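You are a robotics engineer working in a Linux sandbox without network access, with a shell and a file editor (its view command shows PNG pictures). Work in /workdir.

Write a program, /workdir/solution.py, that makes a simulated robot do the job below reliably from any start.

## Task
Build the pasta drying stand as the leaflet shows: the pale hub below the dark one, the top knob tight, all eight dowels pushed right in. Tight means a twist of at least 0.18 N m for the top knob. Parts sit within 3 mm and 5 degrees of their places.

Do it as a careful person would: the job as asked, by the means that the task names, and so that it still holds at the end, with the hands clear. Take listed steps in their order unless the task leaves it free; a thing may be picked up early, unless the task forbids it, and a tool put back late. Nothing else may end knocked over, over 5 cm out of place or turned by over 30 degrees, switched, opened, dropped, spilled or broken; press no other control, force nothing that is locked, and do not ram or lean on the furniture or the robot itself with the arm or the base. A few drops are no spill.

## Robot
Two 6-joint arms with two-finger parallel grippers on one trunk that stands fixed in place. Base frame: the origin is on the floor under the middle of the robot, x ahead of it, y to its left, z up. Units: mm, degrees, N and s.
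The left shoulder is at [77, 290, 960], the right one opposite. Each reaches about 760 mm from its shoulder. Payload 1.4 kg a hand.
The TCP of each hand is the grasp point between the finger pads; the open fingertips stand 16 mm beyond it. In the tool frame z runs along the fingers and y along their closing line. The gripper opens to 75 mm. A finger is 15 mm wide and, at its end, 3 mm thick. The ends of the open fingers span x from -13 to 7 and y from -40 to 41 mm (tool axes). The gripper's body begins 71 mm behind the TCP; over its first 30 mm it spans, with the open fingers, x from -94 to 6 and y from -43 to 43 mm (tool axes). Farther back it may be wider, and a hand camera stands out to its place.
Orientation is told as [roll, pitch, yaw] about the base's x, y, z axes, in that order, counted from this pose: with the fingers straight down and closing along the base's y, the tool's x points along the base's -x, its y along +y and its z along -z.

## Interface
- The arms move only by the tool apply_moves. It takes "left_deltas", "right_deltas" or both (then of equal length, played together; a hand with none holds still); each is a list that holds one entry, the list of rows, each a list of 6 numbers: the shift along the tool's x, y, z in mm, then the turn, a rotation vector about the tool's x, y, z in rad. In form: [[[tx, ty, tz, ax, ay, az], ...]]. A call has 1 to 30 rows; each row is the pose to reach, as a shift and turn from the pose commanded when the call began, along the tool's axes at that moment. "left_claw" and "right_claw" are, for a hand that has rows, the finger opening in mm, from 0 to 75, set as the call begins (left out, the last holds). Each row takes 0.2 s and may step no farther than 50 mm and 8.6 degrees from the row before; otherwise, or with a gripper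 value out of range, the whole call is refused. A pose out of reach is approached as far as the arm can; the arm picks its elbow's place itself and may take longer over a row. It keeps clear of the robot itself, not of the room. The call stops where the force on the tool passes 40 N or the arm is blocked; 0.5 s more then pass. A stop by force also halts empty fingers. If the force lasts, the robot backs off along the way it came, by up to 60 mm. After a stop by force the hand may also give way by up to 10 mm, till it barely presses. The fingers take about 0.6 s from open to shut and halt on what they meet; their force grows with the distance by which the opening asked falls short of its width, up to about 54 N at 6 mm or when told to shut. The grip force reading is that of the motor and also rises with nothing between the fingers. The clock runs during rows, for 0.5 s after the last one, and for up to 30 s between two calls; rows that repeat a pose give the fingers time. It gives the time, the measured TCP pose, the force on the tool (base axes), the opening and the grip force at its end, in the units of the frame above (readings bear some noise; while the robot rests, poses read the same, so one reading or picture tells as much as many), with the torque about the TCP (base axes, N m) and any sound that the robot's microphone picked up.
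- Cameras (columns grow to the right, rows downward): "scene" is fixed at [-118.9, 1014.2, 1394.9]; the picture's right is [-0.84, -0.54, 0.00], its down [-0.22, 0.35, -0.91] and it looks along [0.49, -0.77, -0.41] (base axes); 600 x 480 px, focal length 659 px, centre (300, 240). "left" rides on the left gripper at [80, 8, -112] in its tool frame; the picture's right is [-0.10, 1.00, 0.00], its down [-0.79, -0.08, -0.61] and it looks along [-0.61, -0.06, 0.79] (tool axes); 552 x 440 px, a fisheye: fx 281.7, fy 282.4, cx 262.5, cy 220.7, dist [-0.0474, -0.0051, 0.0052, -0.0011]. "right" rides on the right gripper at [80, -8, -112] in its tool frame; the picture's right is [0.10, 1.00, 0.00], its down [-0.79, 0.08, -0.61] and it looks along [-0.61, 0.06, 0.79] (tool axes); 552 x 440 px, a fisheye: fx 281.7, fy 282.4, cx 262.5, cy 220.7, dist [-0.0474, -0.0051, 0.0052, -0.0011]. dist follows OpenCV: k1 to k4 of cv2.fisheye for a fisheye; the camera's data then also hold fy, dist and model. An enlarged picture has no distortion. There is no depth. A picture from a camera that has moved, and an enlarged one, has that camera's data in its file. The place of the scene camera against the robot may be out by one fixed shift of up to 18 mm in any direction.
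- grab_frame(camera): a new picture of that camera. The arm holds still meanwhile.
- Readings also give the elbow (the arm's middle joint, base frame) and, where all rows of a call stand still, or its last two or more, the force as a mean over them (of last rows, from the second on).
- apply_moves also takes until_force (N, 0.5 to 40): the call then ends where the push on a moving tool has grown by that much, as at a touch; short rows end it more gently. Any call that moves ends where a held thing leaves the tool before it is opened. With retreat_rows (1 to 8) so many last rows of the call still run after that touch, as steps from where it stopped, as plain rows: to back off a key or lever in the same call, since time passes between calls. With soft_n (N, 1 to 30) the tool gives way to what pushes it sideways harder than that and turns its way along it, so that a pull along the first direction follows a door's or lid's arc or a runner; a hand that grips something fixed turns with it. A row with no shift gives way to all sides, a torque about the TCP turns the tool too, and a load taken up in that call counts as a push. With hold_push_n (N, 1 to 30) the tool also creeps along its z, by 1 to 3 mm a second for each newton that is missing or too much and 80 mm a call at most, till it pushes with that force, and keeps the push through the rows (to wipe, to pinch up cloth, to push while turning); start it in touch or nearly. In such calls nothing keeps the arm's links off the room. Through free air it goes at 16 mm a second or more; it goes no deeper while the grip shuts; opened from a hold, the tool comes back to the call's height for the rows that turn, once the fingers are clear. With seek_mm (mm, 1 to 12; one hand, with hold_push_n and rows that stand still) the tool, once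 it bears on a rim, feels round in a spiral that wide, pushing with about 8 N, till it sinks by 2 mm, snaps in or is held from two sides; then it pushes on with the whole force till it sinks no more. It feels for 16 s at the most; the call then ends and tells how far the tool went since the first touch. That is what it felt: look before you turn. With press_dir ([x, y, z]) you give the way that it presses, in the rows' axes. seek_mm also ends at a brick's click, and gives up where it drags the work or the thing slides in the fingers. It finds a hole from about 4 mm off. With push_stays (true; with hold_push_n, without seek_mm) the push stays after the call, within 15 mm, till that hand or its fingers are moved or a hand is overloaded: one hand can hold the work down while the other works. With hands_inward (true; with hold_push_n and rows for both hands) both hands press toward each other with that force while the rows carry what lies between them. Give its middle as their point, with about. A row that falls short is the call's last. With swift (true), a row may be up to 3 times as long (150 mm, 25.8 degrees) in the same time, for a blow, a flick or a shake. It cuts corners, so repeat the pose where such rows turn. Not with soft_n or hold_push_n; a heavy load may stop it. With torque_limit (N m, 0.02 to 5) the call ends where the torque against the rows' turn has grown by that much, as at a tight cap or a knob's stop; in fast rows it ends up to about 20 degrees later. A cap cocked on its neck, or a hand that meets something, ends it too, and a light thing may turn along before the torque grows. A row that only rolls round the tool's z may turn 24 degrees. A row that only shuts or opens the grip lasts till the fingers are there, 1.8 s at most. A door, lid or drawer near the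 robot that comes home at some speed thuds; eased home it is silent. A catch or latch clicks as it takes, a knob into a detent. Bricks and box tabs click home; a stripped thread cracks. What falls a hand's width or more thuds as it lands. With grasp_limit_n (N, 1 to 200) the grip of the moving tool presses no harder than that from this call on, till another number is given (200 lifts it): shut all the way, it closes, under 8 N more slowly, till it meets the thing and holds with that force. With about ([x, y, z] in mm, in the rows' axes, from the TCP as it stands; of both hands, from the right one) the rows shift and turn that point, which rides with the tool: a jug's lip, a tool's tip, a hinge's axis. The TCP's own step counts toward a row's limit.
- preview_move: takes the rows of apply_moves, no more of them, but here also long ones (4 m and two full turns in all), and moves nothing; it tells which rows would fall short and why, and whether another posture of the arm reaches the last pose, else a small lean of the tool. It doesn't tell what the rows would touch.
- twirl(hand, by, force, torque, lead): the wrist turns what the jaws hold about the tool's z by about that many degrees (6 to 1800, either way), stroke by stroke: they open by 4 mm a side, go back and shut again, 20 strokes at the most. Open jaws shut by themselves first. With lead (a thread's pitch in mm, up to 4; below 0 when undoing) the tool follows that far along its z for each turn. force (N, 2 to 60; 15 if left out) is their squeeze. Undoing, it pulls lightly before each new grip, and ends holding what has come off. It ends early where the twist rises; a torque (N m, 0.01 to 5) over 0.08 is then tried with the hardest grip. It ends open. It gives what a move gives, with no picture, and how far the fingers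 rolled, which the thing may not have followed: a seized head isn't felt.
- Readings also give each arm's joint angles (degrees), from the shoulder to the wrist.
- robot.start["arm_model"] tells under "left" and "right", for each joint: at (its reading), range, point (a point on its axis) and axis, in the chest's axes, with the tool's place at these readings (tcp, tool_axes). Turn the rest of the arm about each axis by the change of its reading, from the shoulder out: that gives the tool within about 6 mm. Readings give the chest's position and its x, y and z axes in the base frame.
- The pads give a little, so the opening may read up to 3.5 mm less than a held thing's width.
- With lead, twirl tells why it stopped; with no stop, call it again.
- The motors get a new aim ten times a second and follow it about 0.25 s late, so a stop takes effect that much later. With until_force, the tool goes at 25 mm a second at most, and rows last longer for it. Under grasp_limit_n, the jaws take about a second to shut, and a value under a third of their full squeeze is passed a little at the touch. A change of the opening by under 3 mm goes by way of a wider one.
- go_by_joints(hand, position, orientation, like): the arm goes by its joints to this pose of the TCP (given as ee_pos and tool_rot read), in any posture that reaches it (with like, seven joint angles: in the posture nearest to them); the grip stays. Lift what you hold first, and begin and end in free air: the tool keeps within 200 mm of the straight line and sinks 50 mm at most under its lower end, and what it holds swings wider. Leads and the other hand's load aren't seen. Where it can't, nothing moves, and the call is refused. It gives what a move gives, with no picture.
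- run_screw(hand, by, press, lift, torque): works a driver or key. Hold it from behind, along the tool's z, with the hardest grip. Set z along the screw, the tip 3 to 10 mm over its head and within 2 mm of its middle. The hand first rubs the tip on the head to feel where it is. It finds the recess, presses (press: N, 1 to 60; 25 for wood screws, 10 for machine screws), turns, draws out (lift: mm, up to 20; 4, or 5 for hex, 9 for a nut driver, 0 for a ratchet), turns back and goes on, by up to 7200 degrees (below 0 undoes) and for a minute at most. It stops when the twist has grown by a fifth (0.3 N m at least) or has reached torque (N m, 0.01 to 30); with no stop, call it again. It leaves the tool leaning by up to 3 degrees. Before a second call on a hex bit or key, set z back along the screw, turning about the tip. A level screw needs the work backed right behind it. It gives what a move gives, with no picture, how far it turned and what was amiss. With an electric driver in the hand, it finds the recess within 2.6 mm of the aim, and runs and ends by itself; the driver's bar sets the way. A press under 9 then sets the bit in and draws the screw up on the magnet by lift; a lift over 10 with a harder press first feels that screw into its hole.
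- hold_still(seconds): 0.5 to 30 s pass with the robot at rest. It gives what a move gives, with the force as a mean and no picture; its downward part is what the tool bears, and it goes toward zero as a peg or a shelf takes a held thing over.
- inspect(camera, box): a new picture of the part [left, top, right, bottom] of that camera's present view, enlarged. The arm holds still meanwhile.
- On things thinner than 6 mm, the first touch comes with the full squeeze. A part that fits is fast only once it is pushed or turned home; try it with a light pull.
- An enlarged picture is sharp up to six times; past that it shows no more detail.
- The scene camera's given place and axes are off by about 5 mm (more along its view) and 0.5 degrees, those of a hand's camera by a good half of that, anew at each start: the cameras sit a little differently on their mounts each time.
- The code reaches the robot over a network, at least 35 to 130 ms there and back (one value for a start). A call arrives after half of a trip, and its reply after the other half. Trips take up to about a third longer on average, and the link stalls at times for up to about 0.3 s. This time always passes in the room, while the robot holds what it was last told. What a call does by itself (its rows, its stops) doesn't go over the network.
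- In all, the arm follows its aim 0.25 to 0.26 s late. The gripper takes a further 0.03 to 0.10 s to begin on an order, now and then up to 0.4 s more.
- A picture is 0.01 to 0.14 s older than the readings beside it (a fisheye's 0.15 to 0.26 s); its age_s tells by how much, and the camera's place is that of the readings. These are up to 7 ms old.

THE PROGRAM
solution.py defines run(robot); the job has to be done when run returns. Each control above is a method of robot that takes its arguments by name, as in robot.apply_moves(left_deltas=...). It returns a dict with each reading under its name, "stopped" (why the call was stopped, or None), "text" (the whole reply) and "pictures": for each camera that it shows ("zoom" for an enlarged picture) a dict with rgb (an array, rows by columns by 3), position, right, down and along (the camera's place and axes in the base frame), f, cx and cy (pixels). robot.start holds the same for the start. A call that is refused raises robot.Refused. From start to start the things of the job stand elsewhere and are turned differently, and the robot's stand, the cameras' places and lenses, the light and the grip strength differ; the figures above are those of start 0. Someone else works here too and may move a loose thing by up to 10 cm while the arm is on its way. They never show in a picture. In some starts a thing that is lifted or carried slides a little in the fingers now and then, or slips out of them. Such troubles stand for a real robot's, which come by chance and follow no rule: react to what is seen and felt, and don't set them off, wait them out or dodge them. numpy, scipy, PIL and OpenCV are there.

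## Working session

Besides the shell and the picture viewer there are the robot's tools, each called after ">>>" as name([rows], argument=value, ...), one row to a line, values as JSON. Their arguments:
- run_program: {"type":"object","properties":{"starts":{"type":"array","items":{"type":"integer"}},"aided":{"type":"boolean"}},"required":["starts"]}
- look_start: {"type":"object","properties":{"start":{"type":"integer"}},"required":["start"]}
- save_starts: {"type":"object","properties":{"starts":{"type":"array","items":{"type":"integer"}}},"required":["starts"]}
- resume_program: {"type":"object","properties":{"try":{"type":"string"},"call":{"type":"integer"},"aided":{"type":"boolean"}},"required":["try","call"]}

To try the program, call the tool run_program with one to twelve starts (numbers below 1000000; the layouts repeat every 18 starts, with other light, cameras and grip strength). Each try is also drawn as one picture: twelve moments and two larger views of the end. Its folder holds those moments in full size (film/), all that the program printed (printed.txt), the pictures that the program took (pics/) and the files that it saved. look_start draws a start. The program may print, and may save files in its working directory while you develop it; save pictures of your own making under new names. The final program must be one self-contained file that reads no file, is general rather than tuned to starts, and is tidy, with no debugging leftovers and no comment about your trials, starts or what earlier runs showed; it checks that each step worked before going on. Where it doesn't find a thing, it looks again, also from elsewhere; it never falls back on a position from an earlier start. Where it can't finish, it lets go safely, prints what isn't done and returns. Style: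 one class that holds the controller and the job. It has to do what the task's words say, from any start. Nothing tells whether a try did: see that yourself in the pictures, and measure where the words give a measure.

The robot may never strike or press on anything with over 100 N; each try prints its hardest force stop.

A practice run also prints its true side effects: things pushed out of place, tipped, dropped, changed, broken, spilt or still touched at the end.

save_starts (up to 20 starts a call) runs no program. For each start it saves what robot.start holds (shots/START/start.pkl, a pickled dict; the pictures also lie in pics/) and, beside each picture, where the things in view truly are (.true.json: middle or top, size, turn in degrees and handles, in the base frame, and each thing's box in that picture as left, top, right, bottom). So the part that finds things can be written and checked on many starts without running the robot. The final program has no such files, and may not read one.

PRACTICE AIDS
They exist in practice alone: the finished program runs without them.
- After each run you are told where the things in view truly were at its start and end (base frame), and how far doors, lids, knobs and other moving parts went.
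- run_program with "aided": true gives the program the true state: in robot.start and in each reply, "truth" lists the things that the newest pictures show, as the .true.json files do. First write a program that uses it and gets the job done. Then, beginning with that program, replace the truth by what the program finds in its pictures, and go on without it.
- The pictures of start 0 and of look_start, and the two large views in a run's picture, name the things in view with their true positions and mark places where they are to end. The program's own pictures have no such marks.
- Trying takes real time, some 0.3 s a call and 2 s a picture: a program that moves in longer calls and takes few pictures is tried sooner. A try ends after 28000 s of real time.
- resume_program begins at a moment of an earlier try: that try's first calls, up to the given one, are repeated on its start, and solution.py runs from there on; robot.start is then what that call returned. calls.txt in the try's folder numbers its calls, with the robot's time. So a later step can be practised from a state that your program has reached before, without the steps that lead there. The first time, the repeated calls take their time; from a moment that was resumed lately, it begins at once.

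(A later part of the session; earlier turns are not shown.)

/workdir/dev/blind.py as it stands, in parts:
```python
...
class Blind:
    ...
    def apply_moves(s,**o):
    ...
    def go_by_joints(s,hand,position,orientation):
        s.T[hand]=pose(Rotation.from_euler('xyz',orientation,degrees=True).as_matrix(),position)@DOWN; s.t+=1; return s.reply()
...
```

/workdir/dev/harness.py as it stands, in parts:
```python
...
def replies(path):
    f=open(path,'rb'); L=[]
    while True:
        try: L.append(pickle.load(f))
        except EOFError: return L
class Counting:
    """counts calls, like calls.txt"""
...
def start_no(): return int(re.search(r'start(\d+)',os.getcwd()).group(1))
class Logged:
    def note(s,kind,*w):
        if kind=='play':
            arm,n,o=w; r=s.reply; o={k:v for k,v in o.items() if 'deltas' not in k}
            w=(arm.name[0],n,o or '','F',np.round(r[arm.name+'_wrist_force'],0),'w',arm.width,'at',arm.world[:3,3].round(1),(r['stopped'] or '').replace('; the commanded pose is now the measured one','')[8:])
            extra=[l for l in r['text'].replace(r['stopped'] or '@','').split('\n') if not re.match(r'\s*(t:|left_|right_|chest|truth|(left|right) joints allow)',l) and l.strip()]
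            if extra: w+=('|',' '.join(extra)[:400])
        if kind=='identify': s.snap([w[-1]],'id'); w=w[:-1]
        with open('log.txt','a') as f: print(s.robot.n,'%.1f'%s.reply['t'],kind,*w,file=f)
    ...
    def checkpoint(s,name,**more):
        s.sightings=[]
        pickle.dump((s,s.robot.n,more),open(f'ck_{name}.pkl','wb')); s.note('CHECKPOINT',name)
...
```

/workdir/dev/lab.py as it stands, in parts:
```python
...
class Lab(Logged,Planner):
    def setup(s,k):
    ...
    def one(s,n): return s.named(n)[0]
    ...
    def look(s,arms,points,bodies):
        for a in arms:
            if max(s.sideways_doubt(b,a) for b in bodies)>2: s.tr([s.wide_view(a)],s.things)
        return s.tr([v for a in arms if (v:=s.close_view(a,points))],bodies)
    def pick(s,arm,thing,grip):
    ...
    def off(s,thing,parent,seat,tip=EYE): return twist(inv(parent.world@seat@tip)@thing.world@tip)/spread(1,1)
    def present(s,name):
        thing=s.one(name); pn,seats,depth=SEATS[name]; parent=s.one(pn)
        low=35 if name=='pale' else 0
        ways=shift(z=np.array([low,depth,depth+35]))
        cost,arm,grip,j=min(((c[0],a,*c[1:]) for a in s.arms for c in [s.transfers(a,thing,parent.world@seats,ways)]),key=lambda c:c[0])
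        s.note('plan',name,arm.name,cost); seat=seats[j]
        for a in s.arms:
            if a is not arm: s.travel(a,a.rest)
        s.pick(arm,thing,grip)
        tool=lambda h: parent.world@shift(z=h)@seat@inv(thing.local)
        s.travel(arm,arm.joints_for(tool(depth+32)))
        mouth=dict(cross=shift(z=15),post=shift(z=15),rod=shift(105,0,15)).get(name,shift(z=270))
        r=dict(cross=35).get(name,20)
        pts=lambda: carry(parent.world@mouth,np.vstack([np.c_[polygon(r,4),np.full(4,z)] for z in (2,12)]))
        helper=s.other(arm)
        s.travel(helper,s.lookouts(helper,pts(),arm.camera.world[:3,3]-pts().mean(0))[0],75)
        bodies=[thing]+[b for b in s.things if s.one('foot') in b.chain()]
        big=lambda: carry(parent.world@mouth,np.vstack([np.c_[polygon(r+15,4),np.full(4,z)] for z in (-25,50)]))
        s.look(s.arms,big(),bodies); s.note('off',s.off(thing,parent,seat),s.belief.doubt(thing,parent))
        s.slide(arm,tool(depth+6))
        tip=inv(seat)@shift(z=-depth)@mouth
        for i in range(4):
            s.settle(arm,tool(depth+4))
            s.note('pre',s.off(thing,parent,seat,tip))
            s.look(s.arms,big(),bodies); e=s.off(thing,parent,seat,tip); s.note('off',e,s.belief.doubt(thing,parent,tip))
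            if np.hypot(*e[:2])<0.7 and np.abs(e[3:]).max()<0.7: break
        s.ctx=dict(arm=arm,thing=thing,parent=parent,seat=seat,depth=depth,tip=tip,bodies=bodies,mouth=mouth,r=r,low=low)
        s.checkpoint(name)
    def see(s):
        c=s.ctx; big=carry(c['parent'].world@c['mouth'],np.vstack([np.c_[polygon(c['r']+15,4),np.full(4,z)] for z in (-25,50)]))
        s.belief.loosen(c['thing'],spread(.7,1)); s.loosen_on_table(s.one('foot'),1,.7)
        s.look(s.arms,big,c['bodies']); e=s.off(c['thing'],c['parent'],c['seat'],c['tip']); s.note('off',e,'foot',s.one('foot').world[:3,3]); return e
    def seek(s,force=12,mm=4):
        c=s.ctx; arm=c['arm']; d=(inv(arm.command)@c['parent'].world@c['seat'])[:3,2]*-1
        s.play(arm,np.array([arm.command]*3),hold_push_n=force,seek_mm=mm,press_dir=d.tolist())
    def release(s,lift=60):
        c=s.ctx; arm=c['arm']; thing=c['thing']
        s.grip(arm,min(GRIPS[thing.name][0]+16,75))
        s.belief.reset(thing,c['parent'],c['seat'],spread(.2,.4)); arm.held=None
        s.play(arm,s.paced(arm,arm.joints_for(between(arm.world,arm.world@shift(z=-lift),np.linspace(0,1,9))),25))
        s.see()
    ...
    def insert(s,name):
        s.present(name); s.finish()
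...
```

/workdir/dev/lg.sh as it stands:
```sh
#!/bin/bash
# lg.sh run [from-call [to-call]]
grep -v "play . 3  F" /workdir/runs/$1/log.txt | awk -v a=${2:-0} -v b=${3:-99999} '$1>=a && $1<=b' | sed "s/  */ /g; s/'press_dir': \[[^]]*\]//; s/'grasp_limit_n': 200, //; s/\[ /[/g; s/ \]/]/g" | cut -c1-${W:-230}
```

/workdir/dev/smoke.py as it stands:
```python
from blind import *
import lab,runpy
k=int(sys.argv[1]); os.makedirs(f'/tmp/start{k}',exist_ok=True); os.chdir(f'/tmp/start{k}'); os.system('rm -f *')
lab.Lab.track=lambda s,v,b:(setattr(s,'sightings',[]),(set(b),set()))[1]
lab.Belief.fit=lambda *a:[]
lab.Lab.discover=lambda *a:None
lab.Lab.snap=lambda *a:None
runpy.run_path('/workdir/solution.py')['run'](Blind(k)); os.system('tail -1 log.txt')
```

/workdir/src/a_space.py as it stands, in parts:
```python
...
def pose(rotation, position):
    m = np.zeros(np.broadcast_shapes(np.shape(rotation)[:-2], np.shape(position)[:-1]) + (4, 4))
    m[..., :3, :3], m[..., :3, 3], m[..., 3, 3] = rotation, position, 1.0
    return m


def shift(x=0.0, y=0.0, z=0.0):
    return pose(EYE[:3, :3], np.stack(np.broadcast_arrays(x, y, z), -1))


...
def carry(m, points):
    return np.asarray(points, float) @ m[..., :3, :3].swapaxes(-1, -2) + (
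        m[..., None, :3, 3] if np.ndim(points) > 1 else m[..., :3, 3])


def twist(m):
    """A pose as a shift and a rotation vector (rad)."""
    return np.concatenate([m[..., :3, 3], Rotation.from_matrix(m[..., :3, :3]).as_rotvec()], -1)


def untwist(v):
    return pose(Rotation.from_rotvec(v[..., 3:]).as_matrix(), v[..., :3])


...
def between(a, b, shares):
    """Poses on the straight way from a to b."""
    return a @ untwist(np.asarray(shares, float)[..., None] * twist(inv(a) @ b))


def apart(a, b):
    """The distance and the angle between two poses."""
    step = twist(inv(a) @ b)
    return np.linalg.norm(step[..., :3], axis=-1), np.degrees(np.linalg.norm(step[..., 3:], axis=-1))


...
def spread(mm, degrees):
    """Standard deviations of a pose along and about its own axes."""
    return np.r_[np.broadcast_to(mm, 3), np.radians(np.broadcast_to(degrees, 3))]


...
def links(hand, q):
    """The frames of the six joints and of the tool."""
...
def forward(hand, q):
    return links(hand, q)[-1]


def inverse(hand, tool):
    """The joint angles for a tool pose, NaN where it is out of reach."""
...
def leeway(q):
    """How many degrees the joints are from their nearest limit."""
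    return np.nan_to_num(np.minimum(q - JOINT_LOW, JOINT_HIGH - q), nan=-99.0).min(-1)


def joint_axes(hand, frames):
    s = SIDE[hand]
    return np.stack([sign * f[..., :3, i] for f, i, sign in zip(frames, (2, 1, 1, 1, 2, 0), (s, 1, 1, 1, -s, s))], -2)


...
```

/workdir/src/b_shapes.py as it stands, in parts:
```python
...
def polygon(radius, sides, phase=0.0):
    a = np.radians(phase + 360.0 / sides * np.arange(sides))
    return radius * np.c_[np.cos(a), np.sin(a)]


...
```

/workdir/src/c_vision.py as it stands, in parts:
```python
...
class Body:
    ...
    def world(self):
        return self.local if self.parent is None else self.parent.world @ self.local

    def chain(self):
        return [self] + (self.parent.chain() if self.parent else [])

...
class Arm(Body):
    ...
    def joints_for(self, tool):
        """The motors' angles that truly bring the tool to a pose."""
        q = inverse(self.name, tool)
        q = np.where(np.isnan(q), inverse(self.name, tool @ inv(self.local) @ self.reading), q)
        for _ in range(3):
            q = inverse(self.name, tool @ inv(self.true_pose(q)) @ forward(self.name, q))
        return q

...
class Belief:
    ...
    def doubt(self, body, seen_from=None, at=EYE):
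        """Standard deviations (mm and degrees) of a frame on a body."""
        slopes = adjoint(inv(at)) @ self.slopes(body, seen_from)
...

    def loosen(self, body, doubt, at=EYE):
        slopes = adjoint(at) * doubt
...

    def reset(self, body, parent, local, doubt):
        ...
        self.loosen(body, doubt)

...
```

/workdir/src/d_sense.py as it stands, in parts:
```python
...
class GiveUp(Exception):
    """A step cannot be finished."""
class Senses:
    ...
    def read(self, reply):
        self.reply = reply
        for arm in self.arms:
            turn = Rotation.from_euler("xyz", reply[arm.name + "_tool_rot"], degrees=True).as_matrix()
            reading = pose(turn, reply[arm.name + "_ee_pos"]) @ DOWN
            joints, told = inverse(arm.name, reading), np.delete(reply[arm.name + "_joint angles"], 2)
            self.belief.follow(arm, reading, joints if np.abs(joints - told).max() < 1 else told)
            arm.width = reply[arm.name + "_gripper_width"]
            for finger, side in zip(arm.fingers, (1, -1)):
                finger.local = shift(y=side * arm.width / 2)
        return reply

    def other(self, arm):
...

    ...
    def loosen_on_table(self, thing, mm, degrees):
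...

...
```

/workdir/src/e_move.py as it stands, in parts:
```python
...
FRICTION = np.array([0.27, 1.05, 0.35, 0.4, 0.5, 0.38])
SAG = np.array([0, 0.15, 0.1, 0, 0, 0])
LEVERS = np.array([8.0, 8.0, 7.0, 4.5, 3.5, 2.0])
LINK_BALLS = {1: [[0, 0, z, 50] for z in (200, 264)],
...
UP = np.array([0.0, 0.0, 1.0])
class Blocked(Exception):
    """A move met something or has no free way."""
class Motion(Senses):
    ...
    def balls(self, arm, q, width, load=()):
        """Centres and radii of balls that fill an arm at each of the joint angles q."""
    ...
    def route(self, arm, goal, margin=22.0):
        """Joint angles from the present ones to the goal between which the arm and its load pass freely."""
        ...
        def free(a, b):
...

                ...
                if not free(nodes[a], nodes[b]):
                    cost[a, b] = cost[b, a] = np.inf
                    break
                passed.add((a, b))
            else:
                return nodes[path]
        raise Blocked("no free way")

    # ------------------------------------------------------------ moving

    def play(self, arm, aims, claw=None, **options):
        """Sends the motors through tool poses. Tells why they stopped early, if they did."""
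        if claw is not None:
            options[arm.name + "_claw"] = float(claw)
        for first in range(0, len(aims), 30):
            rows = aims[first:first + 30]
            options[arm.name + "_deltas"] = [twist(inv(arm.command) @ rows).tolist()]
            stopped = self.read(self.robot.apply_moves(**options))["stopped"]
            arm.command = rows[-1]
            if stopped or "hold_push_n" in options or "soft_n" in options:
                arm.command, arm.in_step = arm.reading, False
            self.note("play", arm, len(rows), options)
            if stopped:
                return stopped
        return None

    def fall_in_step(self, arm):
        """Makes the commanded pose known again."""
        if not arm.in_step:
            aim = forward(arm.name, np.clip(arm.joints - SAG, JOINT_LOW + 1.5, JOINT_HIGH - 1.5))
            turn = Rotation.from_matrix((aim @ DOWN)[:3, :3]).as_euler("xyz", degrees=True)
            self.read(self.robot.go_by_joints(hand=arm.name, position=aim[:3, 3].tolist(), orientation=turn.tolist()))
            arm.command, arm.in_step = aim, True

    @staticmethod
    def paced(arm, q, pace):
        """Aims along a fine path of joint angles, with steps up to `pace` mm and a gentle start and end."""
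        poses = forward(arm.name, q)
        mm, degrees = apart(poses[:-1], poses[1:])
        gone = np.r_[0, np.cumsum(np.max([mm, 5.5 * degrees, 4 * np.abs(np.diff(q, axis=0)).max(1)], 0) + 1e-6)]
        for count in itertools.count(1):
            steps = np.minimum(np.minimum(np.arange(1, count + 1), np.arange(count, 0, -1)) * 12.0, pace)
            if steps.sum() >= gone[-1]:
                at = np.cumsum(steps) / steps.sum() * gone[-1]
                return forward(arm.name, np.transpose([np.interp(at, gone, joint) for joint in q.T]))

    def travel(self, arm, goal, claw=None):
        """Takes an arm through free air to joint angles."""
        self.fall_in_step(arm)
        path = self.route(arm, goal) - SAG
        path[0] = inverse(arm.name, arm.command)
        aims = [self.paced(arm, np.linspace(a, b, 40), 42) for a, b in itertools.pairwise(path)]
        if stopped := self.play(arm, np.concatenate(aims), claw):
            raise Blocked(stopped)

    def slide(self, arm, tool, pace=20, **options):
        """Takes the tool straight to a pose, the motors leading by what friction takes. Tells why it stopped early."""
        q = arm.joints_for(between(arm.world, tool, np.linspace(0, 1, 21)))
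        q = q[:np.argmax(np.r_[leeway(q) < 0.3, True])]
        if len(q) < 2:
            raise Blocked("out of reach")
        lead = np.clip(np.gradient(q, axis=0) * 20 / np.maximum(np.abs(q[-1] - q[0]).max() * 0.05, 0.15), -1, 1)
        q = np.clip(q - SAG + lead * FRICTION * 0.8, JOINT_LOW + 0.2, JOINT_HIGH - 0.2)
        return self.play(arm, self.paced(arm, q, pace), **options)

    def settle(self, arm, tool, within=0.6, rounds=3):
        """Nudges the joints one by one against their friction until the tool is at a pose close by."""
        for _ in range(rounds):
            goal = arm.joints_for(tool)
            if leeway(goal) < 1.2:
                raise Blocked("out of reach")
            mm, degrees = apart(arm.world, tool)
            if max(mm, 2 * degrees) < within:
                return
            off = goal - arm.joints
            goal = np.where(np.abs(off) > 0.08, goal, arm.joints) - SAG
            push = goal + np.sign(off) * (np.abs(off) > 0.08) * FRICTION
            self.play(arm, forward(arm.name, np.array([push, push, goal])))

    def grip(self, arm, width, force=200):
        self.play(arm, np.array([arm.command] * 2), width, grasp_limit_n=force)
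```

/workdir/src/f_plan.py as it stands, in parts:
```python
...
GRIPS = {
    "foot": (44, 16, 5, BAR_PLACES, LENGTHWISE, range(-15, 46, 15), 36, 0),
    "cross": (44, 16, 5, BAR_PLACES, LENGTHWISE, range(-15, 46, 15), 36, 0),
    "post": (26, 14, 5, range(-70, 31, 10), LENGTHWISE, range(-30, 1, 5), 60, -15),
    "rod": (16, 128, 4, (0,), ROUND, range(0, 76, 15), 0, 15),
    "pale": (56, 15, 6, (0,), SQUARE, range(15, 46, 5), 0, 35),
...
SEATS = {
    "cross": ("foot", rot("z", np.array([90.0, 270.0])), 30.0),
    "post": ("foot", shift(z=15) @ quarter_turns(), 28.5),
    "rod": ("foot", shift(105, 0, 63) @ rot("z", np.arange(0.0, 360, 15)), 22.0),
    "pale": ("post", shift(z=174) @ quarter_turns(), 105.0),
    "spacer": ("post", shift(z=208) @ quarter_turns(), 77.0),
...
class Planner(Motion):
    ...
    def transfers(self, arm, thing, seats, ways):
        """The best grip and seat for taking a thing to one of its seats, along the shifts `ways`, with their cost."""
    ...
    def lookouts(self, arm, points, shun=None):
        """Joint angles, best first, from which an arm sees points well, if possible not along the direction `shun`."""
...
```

```bash
cd /workdir
python3 - <<'EOF'
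p='/workdir/src/e_move.py'; s=open(p).read()
a=s.index("    # ------------------------------------------------------------ moving")
s=s[:a]+'''    # ------------------------------------------------------------ moving

    def aims(self, arm, q, force=np.zeros(3), at=np.zeros(3)):
        """What to command so that the soft joints stand at q, bear their load and push with a force at a tool point."""
        frames = links(arm.name, q)
        axes, origins = joint_axes(arm.name, frames), np.stack([f[..., :3, 3] for f in frames[:6]], -2)
        pushes = [(at, force)]
        if arm.held:
            pushes.append((carry(arm.held.local, arm.held.shape.balls[:, :3].mean(0)), WEIGHTS.get(arm.held.name, 0.15) * UP))
        torque = sum(dot(np.cross(carry(frames[-1], point)[..., None, :] - origins, push[..., None, :]), axes)
                     for point, push in pushes)
        return q - SAG + np.degrees(torque / 1000 / STIFFNESS)

    def play(self, arm, aims, claw=None, **options):
        """Sends the motors through joint angles, a row for each."""
        aims = np.clip(np.vstack([arm.command, aims]), JOINT_LOW + 0.3, JOINT_HIGH - 0.3)
        mm, degrees = apart(forward(arm.name, aims[:-1]), forward(arm.name, aims[1:]))
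        splits = np.maximum(mm / 47, degrees / 8.2).astype(int) + 1
        aims = np.vstack([np.linspace(a, b, n + 1)[1:] for a, b, n in zip(aims, aims[1:], splits)])
        if claw is not None:
            options[arm.name + "_claw"] = float(claw)
        for rows in np.array_split(aims, (len(aims) + 29) // 30):
            deltas = twist(inv(forward(arm.name, arm.command)) @ forward(arm.name, rows))
            reply = self.read(self.robot.apply_moves(**{arm.name + "_deltas": [deltas.tolist()]}, **options))
            arm.command = arm.joints if reply["stopped"] else rows[-1]
            self.note("play", arm, len(rows), options)
            if reply["stopped"] or "out of reach" in reply["text"]:
                arm.in_step = False
                raise Blocked(reply["stopped"] or "out of reach")

    def fall_in_step(self, arm):
        """Makes the commanded pose known again."""
        if not arm.in_step:
            q = np.clip(self.aims(arm, arm.joints), JOINT_LOW + 1.5, JOINT_HIGH - 1.5)
            aim = forward(arm.name, q)
            turn = Rotation.from_matrix((aim @ DOWN)[:3, :3]).as_euler("xyz", degrees=True)
            self.read(self.robot.go_by_joints(hand=arm.name, position=aim[:3, 3].tolist(), orientation=turn.tolist()))
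            arm.command, arm.in_step = q, True

    @staticmethod
    def paced(arm, q, pace):
        """Joint angles along a fine path, with steps up to `pace` mm and a gentle start and end."""
        poses = forward(arm.name, q)
        mm, degrees = apart(poses[:-1], poses[1:])
        gone = np.r_[0, np.cumsum(np.max([mm, 5.5 * degrees, 4 * np.abs(np.diff(q, axis=0)).max(1)], 0) + 1e-6)]
        for count in itertools.count(1):
            steps = np.minimum(np.minimum(np.arange(1, count + 1), np.arange(count, 0, -1)) * 12.0, pace)
            if steps.sum() >= gone[-1]:
                at = np.cumsum(steps) / steps.sum() * gone[-1]
                return np.transpose([np.interp(at, gone, joint) for joint in q.T])

    def reach(self, arm, tools):
        q = arm.joints_for(tools)
        if (leeway(q) < 0.3).any():
            raise Blocked("out of reach")
        return q

    def travel(self, arm, goal, claw=None):
        """Takes an arm through free air to joint angles."""
        self.fall_in_step(arm)
        path = [self.paced(arm, np.linspace(a, b, 40), 42) for a, b in itertools.pairwise(self.route(arm, goal))]
        self.play(arm, self.aims(arm, np.vstack(path)), claw)

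    def slide(self, arm, tool, pace=20, claw=None):
        """Takes the tool straight to a pose, the motors leading by what friction takes."""
        q = self.paced(arm, self.reach(arm, between(arm.world, tool, np.linspace(0, 1, 21))), pace)
        lead = np.clip((q[-1] - arm.joints) / 0.3, -1, 1) * FRICTION * 0.9
        aims = self.aims(arm, q)
        self.play(arm, np.vstack([aims + lead, aims[-1] + lead / 2]), claw)

    def settle(self, arm, tool, within=0.8, rounds=3):
        """Nudges the joints one by one against their friction until the tool is at a pose close by."""
        goal, bias = self.reach(arm, tool), np.zeros(6)
        for _ in range(rounds):
            mm, degrees = apart(arm.world, tool)
            if max(mm, 2 * degrees) < within:
                return
            off = goal - arm.joints
            moving = np.abs(off) * LEVERS > 0.5
            aim = self.aims(arm, np.where(moving, goal, arm.joints)) + bias
            self.play(arm, aim + np.sign(off) * moving * FRICTION * np.array([[1], [1], [0]]))
            bias += 0.6 * moving * np.clip(goal - arm.joints, -0.6, 0.6)

    def press(self, arm, tools, forces, at, shake=1.4):
        """Leads the tool through poses while it pushes with forces at a tool point, shaking its joints free."""
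        aims = self.aims(arm, self.reach(arm, tools), forces, at)
        beat = np.r_[0.6, (-1.0) ** np.arange(1, len(aims) - 1), 0][:, None]
        self.play(arm, aims + shake * beat * FRICTION * [1, 1, -1, -1, 1, 1])

    def relax(self, arm):
        """Takes all push off an arm where it stands."""
        self.play(arm, np.linspace(arm.command, self.aims(arm, arm.joints), 3)[1:])

    def grip(self, arm, width, force=200):
        self.play(arm, [arm.command], width, grasp_limit_n=force)
'''
s=s.replace("LEVERS = ","STIFFNESS = np.array([80.0, 80.0, 80.0, 10.0, 10.0, 10.0])\nWEIGHTS = {\"foot\": 2.0, \"cross\": 2.0, \"post\": 0.9, \"pale\": 0.4, \"dark\": 0.4}\nLEVERS = ",1)
open(p,'w').write(s)

p='/workdir/dev/lab.py'; s=open(p).read()
a=s.index("    def present(s"); 
s=s[:a]+'''    def present(s,name):
        thing=s.one(name); pn,seats,depth=SEATS[name]; parent=s.one(pn)
        low=35 if name=='pale' else 0
        ways=shift(z=np.array([low,depth,depth+35]))
        cost,arm,grip,j=min(((c[0],a,*c[1:]) for a in s.arms for c in [s.transfers(a,thing,parent.world@seats,ways)]),key=lambda c:c[0])
        s.note('plan',name,arm.name,cost); seat=seats[j]
        for a in s.arms:
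            if a is not arm: s.travel(a,a.rest)
        s.pick(arm,thing,grip)
        mouth=dict(cross=shift(z=15),post=shift(z=15),rod=shift(105,0,15)).get(name,shift(z=265))
        s.ctx=c=dict(arm=arm,thing=thing,parent=parent,seat=seat,depth=depth,mouth=mouth,r=dict(cross=35).get(name,20),low=low,
            tip=inv(seat)@shift(z=-depth)@mouth,bodies=[thing]+[b for b in s.things if s.one('foot') in b.chain()])
        s.travel(arm,arm.joints_for(s.tool(h=32)))
        pts=carry(parent.world@mouth,np.vstack([np.c_[polygon(c['r'],4),np.full(4,z)] for z in (2,12)]))
        helper=s.other(arm)
        s.travel(helper,s.lookouts(helper,pts,arm.camera.world[:3,3]-pts.mean(0))[0],75)
        s.see(False); s.checkpoint(name)
    def tool(s,h=0.,xy=(0,0),lean=(0,0),pivot=(0,0)):
        """h: height over entry; lean: degrees toward x,y; all broadcast"""
        c=s.ctx; xy,lean=np.asarray(xy,float),np.asarray(lean,float)
        turn=untwist(np.radians(np.stack([0*lean[...,0]]*3+[-lean[...,1],lean[...,0],0*lean[...,0]],-1)))
        return c['parent'].world@c['mouth']@shift(xy[...,0]+pivot[0],xy[...,1]+pivot[1],h)@turn@shift(-pivot[0],-pivot[1])@inv(c['tip'])@inv(c['thing'].local)
    def state(s):
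        c=s.ctx; return twist(inv(c['parent'].world@c['mouth'])@c['thing'].world@c['tip'])/spread(1,1)
    def see(s,touched=True):
        c=s.ctx; big=carry(c['parent'].world@c['mouth'],np.vstack([np.c_[polygon(c['r']+15,4),np.full(4,z)] for z in (-25,50)]))
        if touched:
            s.belief.loosen(c['thing'],spread(.7,1.5)); s.loosen_on_table(s.one('foot'),1.5,1)
            if c['parent'].name=='post': s.belief.loosen(c['parent'],spread(.1,.5))
        s.look(s.arms,big,c['bodies']); e=s.state(); s.note('SEEN',e,s.belief.doubt(c['thing'],c['parent'],c['tip']).round(1),'foot',s.one('foot').world[:2,3].round(1)); return e
    def push(s,keys,pivot=(0,0),shake=1.4):
        """keys: rows, h, x, y, leanx, leany, fx, fy, fz"""
        c=s.ctx; keys=np.array(keys,float); t=np.cumsum(keys[:,0]); v=np.transpose([np.interp(np.arange(1,t[-1]+1),t,k) for k in keys[:,1:].T])
        F=v[:,5:]@(c['parent'].world@c['mouth'])[:3,:3].T
        s.press(c['arm'],s.tool(v[:,0],v[:,1:3],v[:,3:5],pivot),F,(c['thing'].local@c['tip'])[:3,3],shake); s.note('felt',s.state())
    def hover(s,h=3,xy=(0,0),lean=(0,0),pivot=(0,0),tol=1.0):
        c=s.ctx; arm=c['arm']; goal=lambda h:s.tool(h,xy,lean,pivot)
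        s.slide(arm,goal(h+3))
        for i in range(3):
            s.settle(arm,goal(h)); s.see(False)
            e=twist(inv(goal(h)@c['thing'].local@c['tip'])@c['thing'].world@c['tip'])/spread(1,1)
            if np.hypot(*e[:2])<tol and np.abs(e[3:]).max()<0.7: break
    def lean_in(s,d,sign,half,theta,e=1.8,N=2.5,level=0,side=0.):
        d=np.array(d,float); l=d*sign*theta; P=d*sign*half; dip=half*2*np.radians(theta)
        s.hover(level+3,-e*d+side,l,P)
        f=d*N*0.45
        s.push([[0,level+3,*(-e*d+side),*l,0,0,0],[5,level-dip,*(-e*d+side),*l,0,0,-N],[2,level-dip,*(-e*d+side),*l,*f,-N],[7,level-dip-1,*(2*d+side),*l,*f,-N],
                [8,level-7,*(d+side),0,0,*f*.5,-N],[3,level-8,*(0*d+side),0,0,0,0,-N]],P)
    def home(s,force=8):
        c=s.ctx; h=s.state()[2]; end=c['low']-c['depth']; n=int((h-end)/5)+3
        s.push([[0,h,0,0,0,0,0,0,-2.5],[n,end,0,0,0,0,0,0,-2.5 if not c['low'] else 0]]+([[3,end,0,0,0,0,0,0,-force],[3,end,0,0,0,0,0,0,-force],[3,end,0,0,0,0,0,0,0]] if not c['low'] else []))
    def release(s,lift=60):
        c=s.ctx; arm=c['arm']; thing=c['thing']; s.relax(arm)
        arm.held=None; s.play(arm,[s.aims(arm,arm.joints)]*2,min(GRIPS[thing.name][0]+16,75))
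        s.belief.reset(thing,c['parent'],c['seat'],spread(.2,.4))
        s.slide(arm,arm.world@shift(z=-lift),25)
        s.see(); s.checkpoint(thing.name+'_done')
    def check(s,most):
        if s.state()[2]>most: s.see(); raise GiveUp('not in')
'''
open(p,'w').write(s)
EOF
cat > solution.py <<'EOF'
import sys; sys.path.insert(0,'/workdir/dev')
from lab import *
def run(robot):
    J=Lab(Counting(robot)); J.setup(start_no()); J.checkpoint('setup')
    try:
        J.present('cross')
        J.lean_in((1,0),1,22,3.,side=np.array([0,-3.])); J.check(-4); J.see()
        J.lean_in((0,1),-1,22,2.5,e=2.5,level=-15); J.check(-19); J.home(); J.see(); J.release()
        J.present('post'); J.lean_in((1,1),1,9,5); J.check(-4); J.home(); J.see(); J.release()
        J.present('rod'); J.lean_in((.7,.7),1,4,10); J.check(-4); J.home(); J.see(); J.release()
    except GiveUp as e: print(e)
EOF
cd dev; python3 -W ignore smoke.py 3 2>&1 | tail -3
```

```text
188 162.0 CHECKPOINT rod_done
```

>>> run_program(starts=[3], aided=true)

```text
start 3: the program ran to its end; ended at 74 s after 57 calls; force stops 0; side effects: tree cross is still touched; picture: runs/018_start3/film.png
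truly, at the start (base frame, mm): drilled foot bar middle [442.0, 62.0, 755.0], turned 168.0 degrees; cross bar middle [540.0, 191.0, 755.0], turned -178.0 degrees; post middle [527.0, -168.0, 753.0], turned -85.0 degrees; lifting rod middle [498.0, -385.0, 818.0], turned -143.0 degrees; pale hub middle [360.0, -260.0, 754.0], turned 176.0 degrees; dowel middle [416.0, 400.0, 757.0], turned 175.0 degrees; dowel middle [458.0, 396.0, 757.0], turned 175.0 degrees; dowel middle [499.0, 392.0, 757.0], turned 175.0 degrees; dowel middle [541.0, 388.0, 757.0], turned 175.0 degrees; dark hub middle [460.0, -286.0, 754.0], turned -110.0 degrees; dowel middle [583.0, 384.0, 757.0], turned 175.0 degrees; dowel middle [625.0, 380.0, 757.0], turned 175.0 degrees; dowel middle [667.0, 376.0, 757.0], turned 175.0 degrees; dowel middle [709.0, 372.0, 757.0], turned 175.0 degrees; spacer middle [538.0, -57.0, 760.0], turned 47.0 degrees; cover disc middle [552.0, -274.0, 745.0], turned -120.0 degrees
truly, at the end (base frame, mm): drilled foot bar middle [443.0, 62.0, 755.0], turned 168.0 degrees; cross bar middle [436.0, 66.0, 784.0], turned 78.0 degrees; post middle [527.0, -168.0, 753.0], turned -85.0 degrees; lifting rod middle [498.0, -385.0, 818.0], turned -143.0 degrees; pale hub middle [360.0, -260.0, 754.0], turned 176.0 degrees; dowel middle [416.0, 400.0, 757.0], turned 175.0 degrees; dowel middle [458.0, 396.0, 757.0], turned 175.0 degrees; dowel middle [499.0, 392.0, 757.0], turned 175.0 degrees; dowel middle [541.0, 388.0, 757.0], turned 175.0 degrees; dark hub middle [460.0, -286.0, 754.0], turned -110.0 degrees; dowel middle [583.0, 384.0, 757.0], turned 175.0 degrees; dowel middle [625.0, 380.0, 757.0], turned 175.0 degrees; dowel middle [667.0, 376.0, 757.0],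 turned 175.0 degrees; dowel middle [708.0, 372.0, 757.0], turned 175.0 degrees; spacer middle [538.0, -57.0, 760.0], turned 47.0 degrees; cover disc middle [552.0, -274.0, 745.0], turned -120.0 degrees
not in
```

```bash
cd /workdir; W=170 dev/lg.sh 018_start3 20 | grep -v " wide \| play . [0-9] F"
```

```text
21 26.7 look l:cro100 l:fin100 l:fin98 [-0.5 0.1 0.9]
24 30.4 look l:cro100 l:fin99 l:fin99 [-0.5 0.4 1.]
28 35.7 pick error [-1.19 0.94 -0.66 0.1 -0.2 0.]
29 37.2 play l 1 {'left_claw': 0.0} F [-0. 0. -1.] w 43.6 at [478.6 188.2 761.5] 
32 38.8 look l:cro99 l:fin95 l:fin94 [-0. -0. -0.]
32 38.8 held error [-0.59 0.02 -0.62 0.14 -0.31 -0.02] [0.17 0.22 0.42 0.7 0.28 0.19] 56.9
33 44.5 play l 20 F [3. -2. -2.] w 43.6 at [454.4 124.4 819.] 
34 51.8 play r 30 {'right_claw': 75.0} F [-1. 2. 1.] w 74.9 at [351.1 86.7 857.2] 
38 51.8 look l:cro97 l:foo95 r:foo97 [-0.1 0. 0.1] [0.1 -0.1 0.]
38 51.8 SEEN [1.71 -3.48 24.7 -0.46 -0.82 0.82] [0.4 0.2 0.2 0.1 0.3 0.1] foot [441.9 62.]
38 51.8 CHECKPOINT cross
44 59.3 look l:cro97 l:foo95 r:cro95 r:foo97 [0.1 0.1 -0.1] [-0.1 -0.7 0.3]
44 59.3 SEEN [-2.96 -3.75 4.76 -0.14 3. -0.05] [0.8 0.1 0.1 0.1 0.2 0.1] foot [441.9 62.]
49 63.5 look l:cro95 l:foo95 r:cro95 r:foo97 [0.2 -0.2 -0.2] [-0.1 -0. -0.]
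49 63.5 SEEN [0.25 -2.37 3.09 -0.12 2.65 -0.33] [0.8 0.1 0.1 0.1 0.2 0.1] foot [441.9 62.]
54 67.8 look l:cro98 l:foo97 r:cro94 r:foo96 [-0.4 -0.5 0.5] [0. 0. -0.1]
54 67.8 SEEN [-0.74 -1.91 2.93 0.03 2.94 -0.11] [0.8 0.1 0.1 0.1 0.2 0.1] foot [441.9 62.]
55 73.9 play l 25 F [-4. 3. 1.] w 43.6 at [449.3 126.8 789.] 
55 73.9 felt [6.56 -3.68 -2.7 -0.04 -1.12 -0.34]
57 73.9 look l:cro99 l:foo98 r:cro98 r:foo95 [-1.4 0.2 -1.2] [-0. 0. -0.]
57 73.9 SEEN [6.86 -2.16 -0.53 0.8 -0.92 -0.54] [0.3 0.2 0.1 0.2 0.2 0.2] foot [442.3 61.7]
```

```bash
cd /workdir/runs/018_start3; python3 -c "
import cv2,numpy as np
a=[cv2.imread(f'z{n}.jpg') for n in ('054','057')]
cv2.imwrite('/workdir/v/a.png',np.vstack(a))"; sed -n '/^39 /,/^55 /p' log.txt | grep play | cut -c1-120
```

```text
39 55.6 play l 4  F [ 3. -1. -3.] w 43.6 at [455.4 124.9 797.3] 
40 56.9 play l 3  F [-1.  0. -3.] w 43.6 at [456.8 124.9 796.1] 
41 58.1 play l 3  F [-3.  2. -2.] w 43.6 at [457.2 126.1 796.4] 
42 59.3 play l 3  F [ 1. -1. -3.] w 43.6 at [456.7 125.2 796.5] 
45 61.1 play l 3  F [-4.  2. -2.] w 43.6 at [457.4 126.6 795.7] 
46 62.3 play l 3  F [ 1. -1. -3.] w 43.6 at [456.3 125.6 794.6] 
47 63.5 play l 3  F [-2.  1. -2.] w 43.6 at [454.  124.3 794.7] 
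50 65.4 play l 3  F [-2.  1. -3.] w 43.6 at [455.1 125.3 794.5] 
51 66.6 play l 3  F [ 1. -0. -2.] w 43.6 at [454.9 124.8 794.8] 
52 67.8 play l 3  F [ 2. -1. -4.] w 43.6 at [455.  124.3 795.1] 
55 73.9 play l 25  F [-4.  3.  1.] w 43.6 at [449.3 126.8 789. ] 
```

View /workdir/v/a.png

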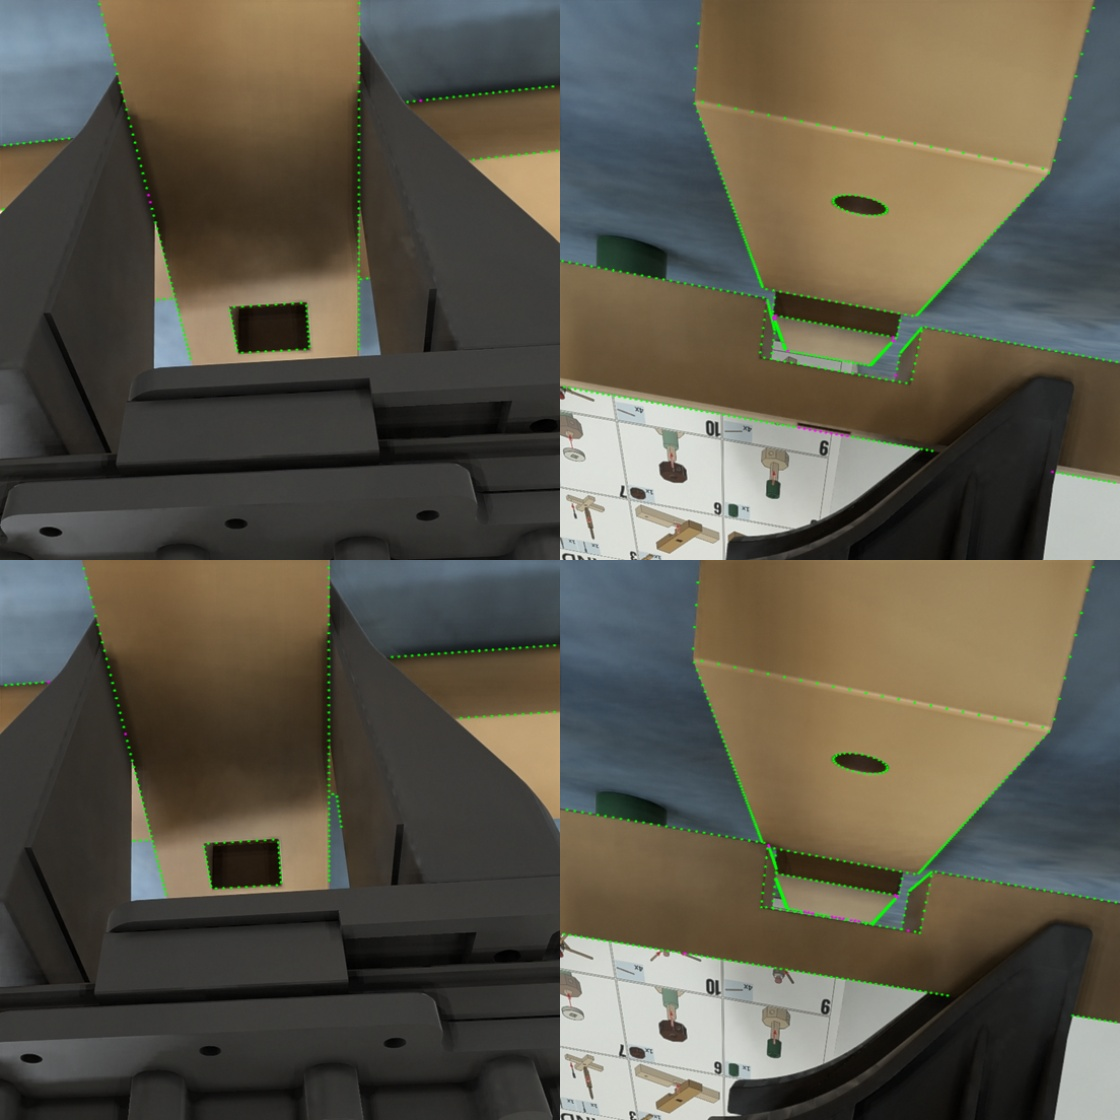

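```bash
cd /workdir/dev; cat > t17.py <<'EOF'
from lab import *
def history(path):
    L=replies(path); cmd={}; q={}; out=[]
    for n,k,kw,r in L:
        for h in SIDE:
            if k=='go_by_joints' and kw['hand']==h: cmd[h]=pose(Rotation.from_euler('xyz',kw['orientation'],degrees=True).as_matrix(),kw['position'])@DOWN
            now=inverse(h,pose(Rotation.from_euler('xyz',r[h+'_tool_rot'],degrees=True).as_matrix(),r[h+'_ee_pos'])@DOWN)
            if h+'_deltas' in kw and h in cmd:
                P=cmd[h]@untwist(np.array(kw[h+'_deltas'][0])); out.append((n,h,inverse(h,cmd[h]),inverse(h,P),q[h],now)); cmd[h]=P[-1]
            q[h]=now
    return out
if __name__=='__main__':
  for n,h,c0,C,q0,q1 in history('/workdir/runs/018_start3/replies.pkl'):
    if len(C)<6 and n>20: print(n,len(C),'c0',(c0-q0).round(1),'push',(C[0 if len(C)==3 else -2]-q0).round(1),'hold',(C[-1]-q0).round(1),'went',(q1-q0).round(2))
EOF
python3 t17.py | sed 's/  */ /g'
```

```text
Traceback (most recent call last):
  File "/workdir/dev/t17.py", line 13, in <module>
    for n,h,c0,C,q0,q1 in history('/workdir/runs/018_start3/replies.pkl'):
                          ~~~~~~~^^^^^^^^^^^^^^^^^^^^^^^^^^^^^^^^^^^^^^^^
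  File "/workdir/dev/t17.py", line 7, in history
    now=inverse(h,pose(Rotation.from_euler('xyz',r[h+'_tool_rot'],degrees=True).as_matrix(),r[h+'_ee_pos'])@DOWN)
                                                 ~^^^^^^^^^^^^^^^
KeyError: 'left_tool_rot'
```

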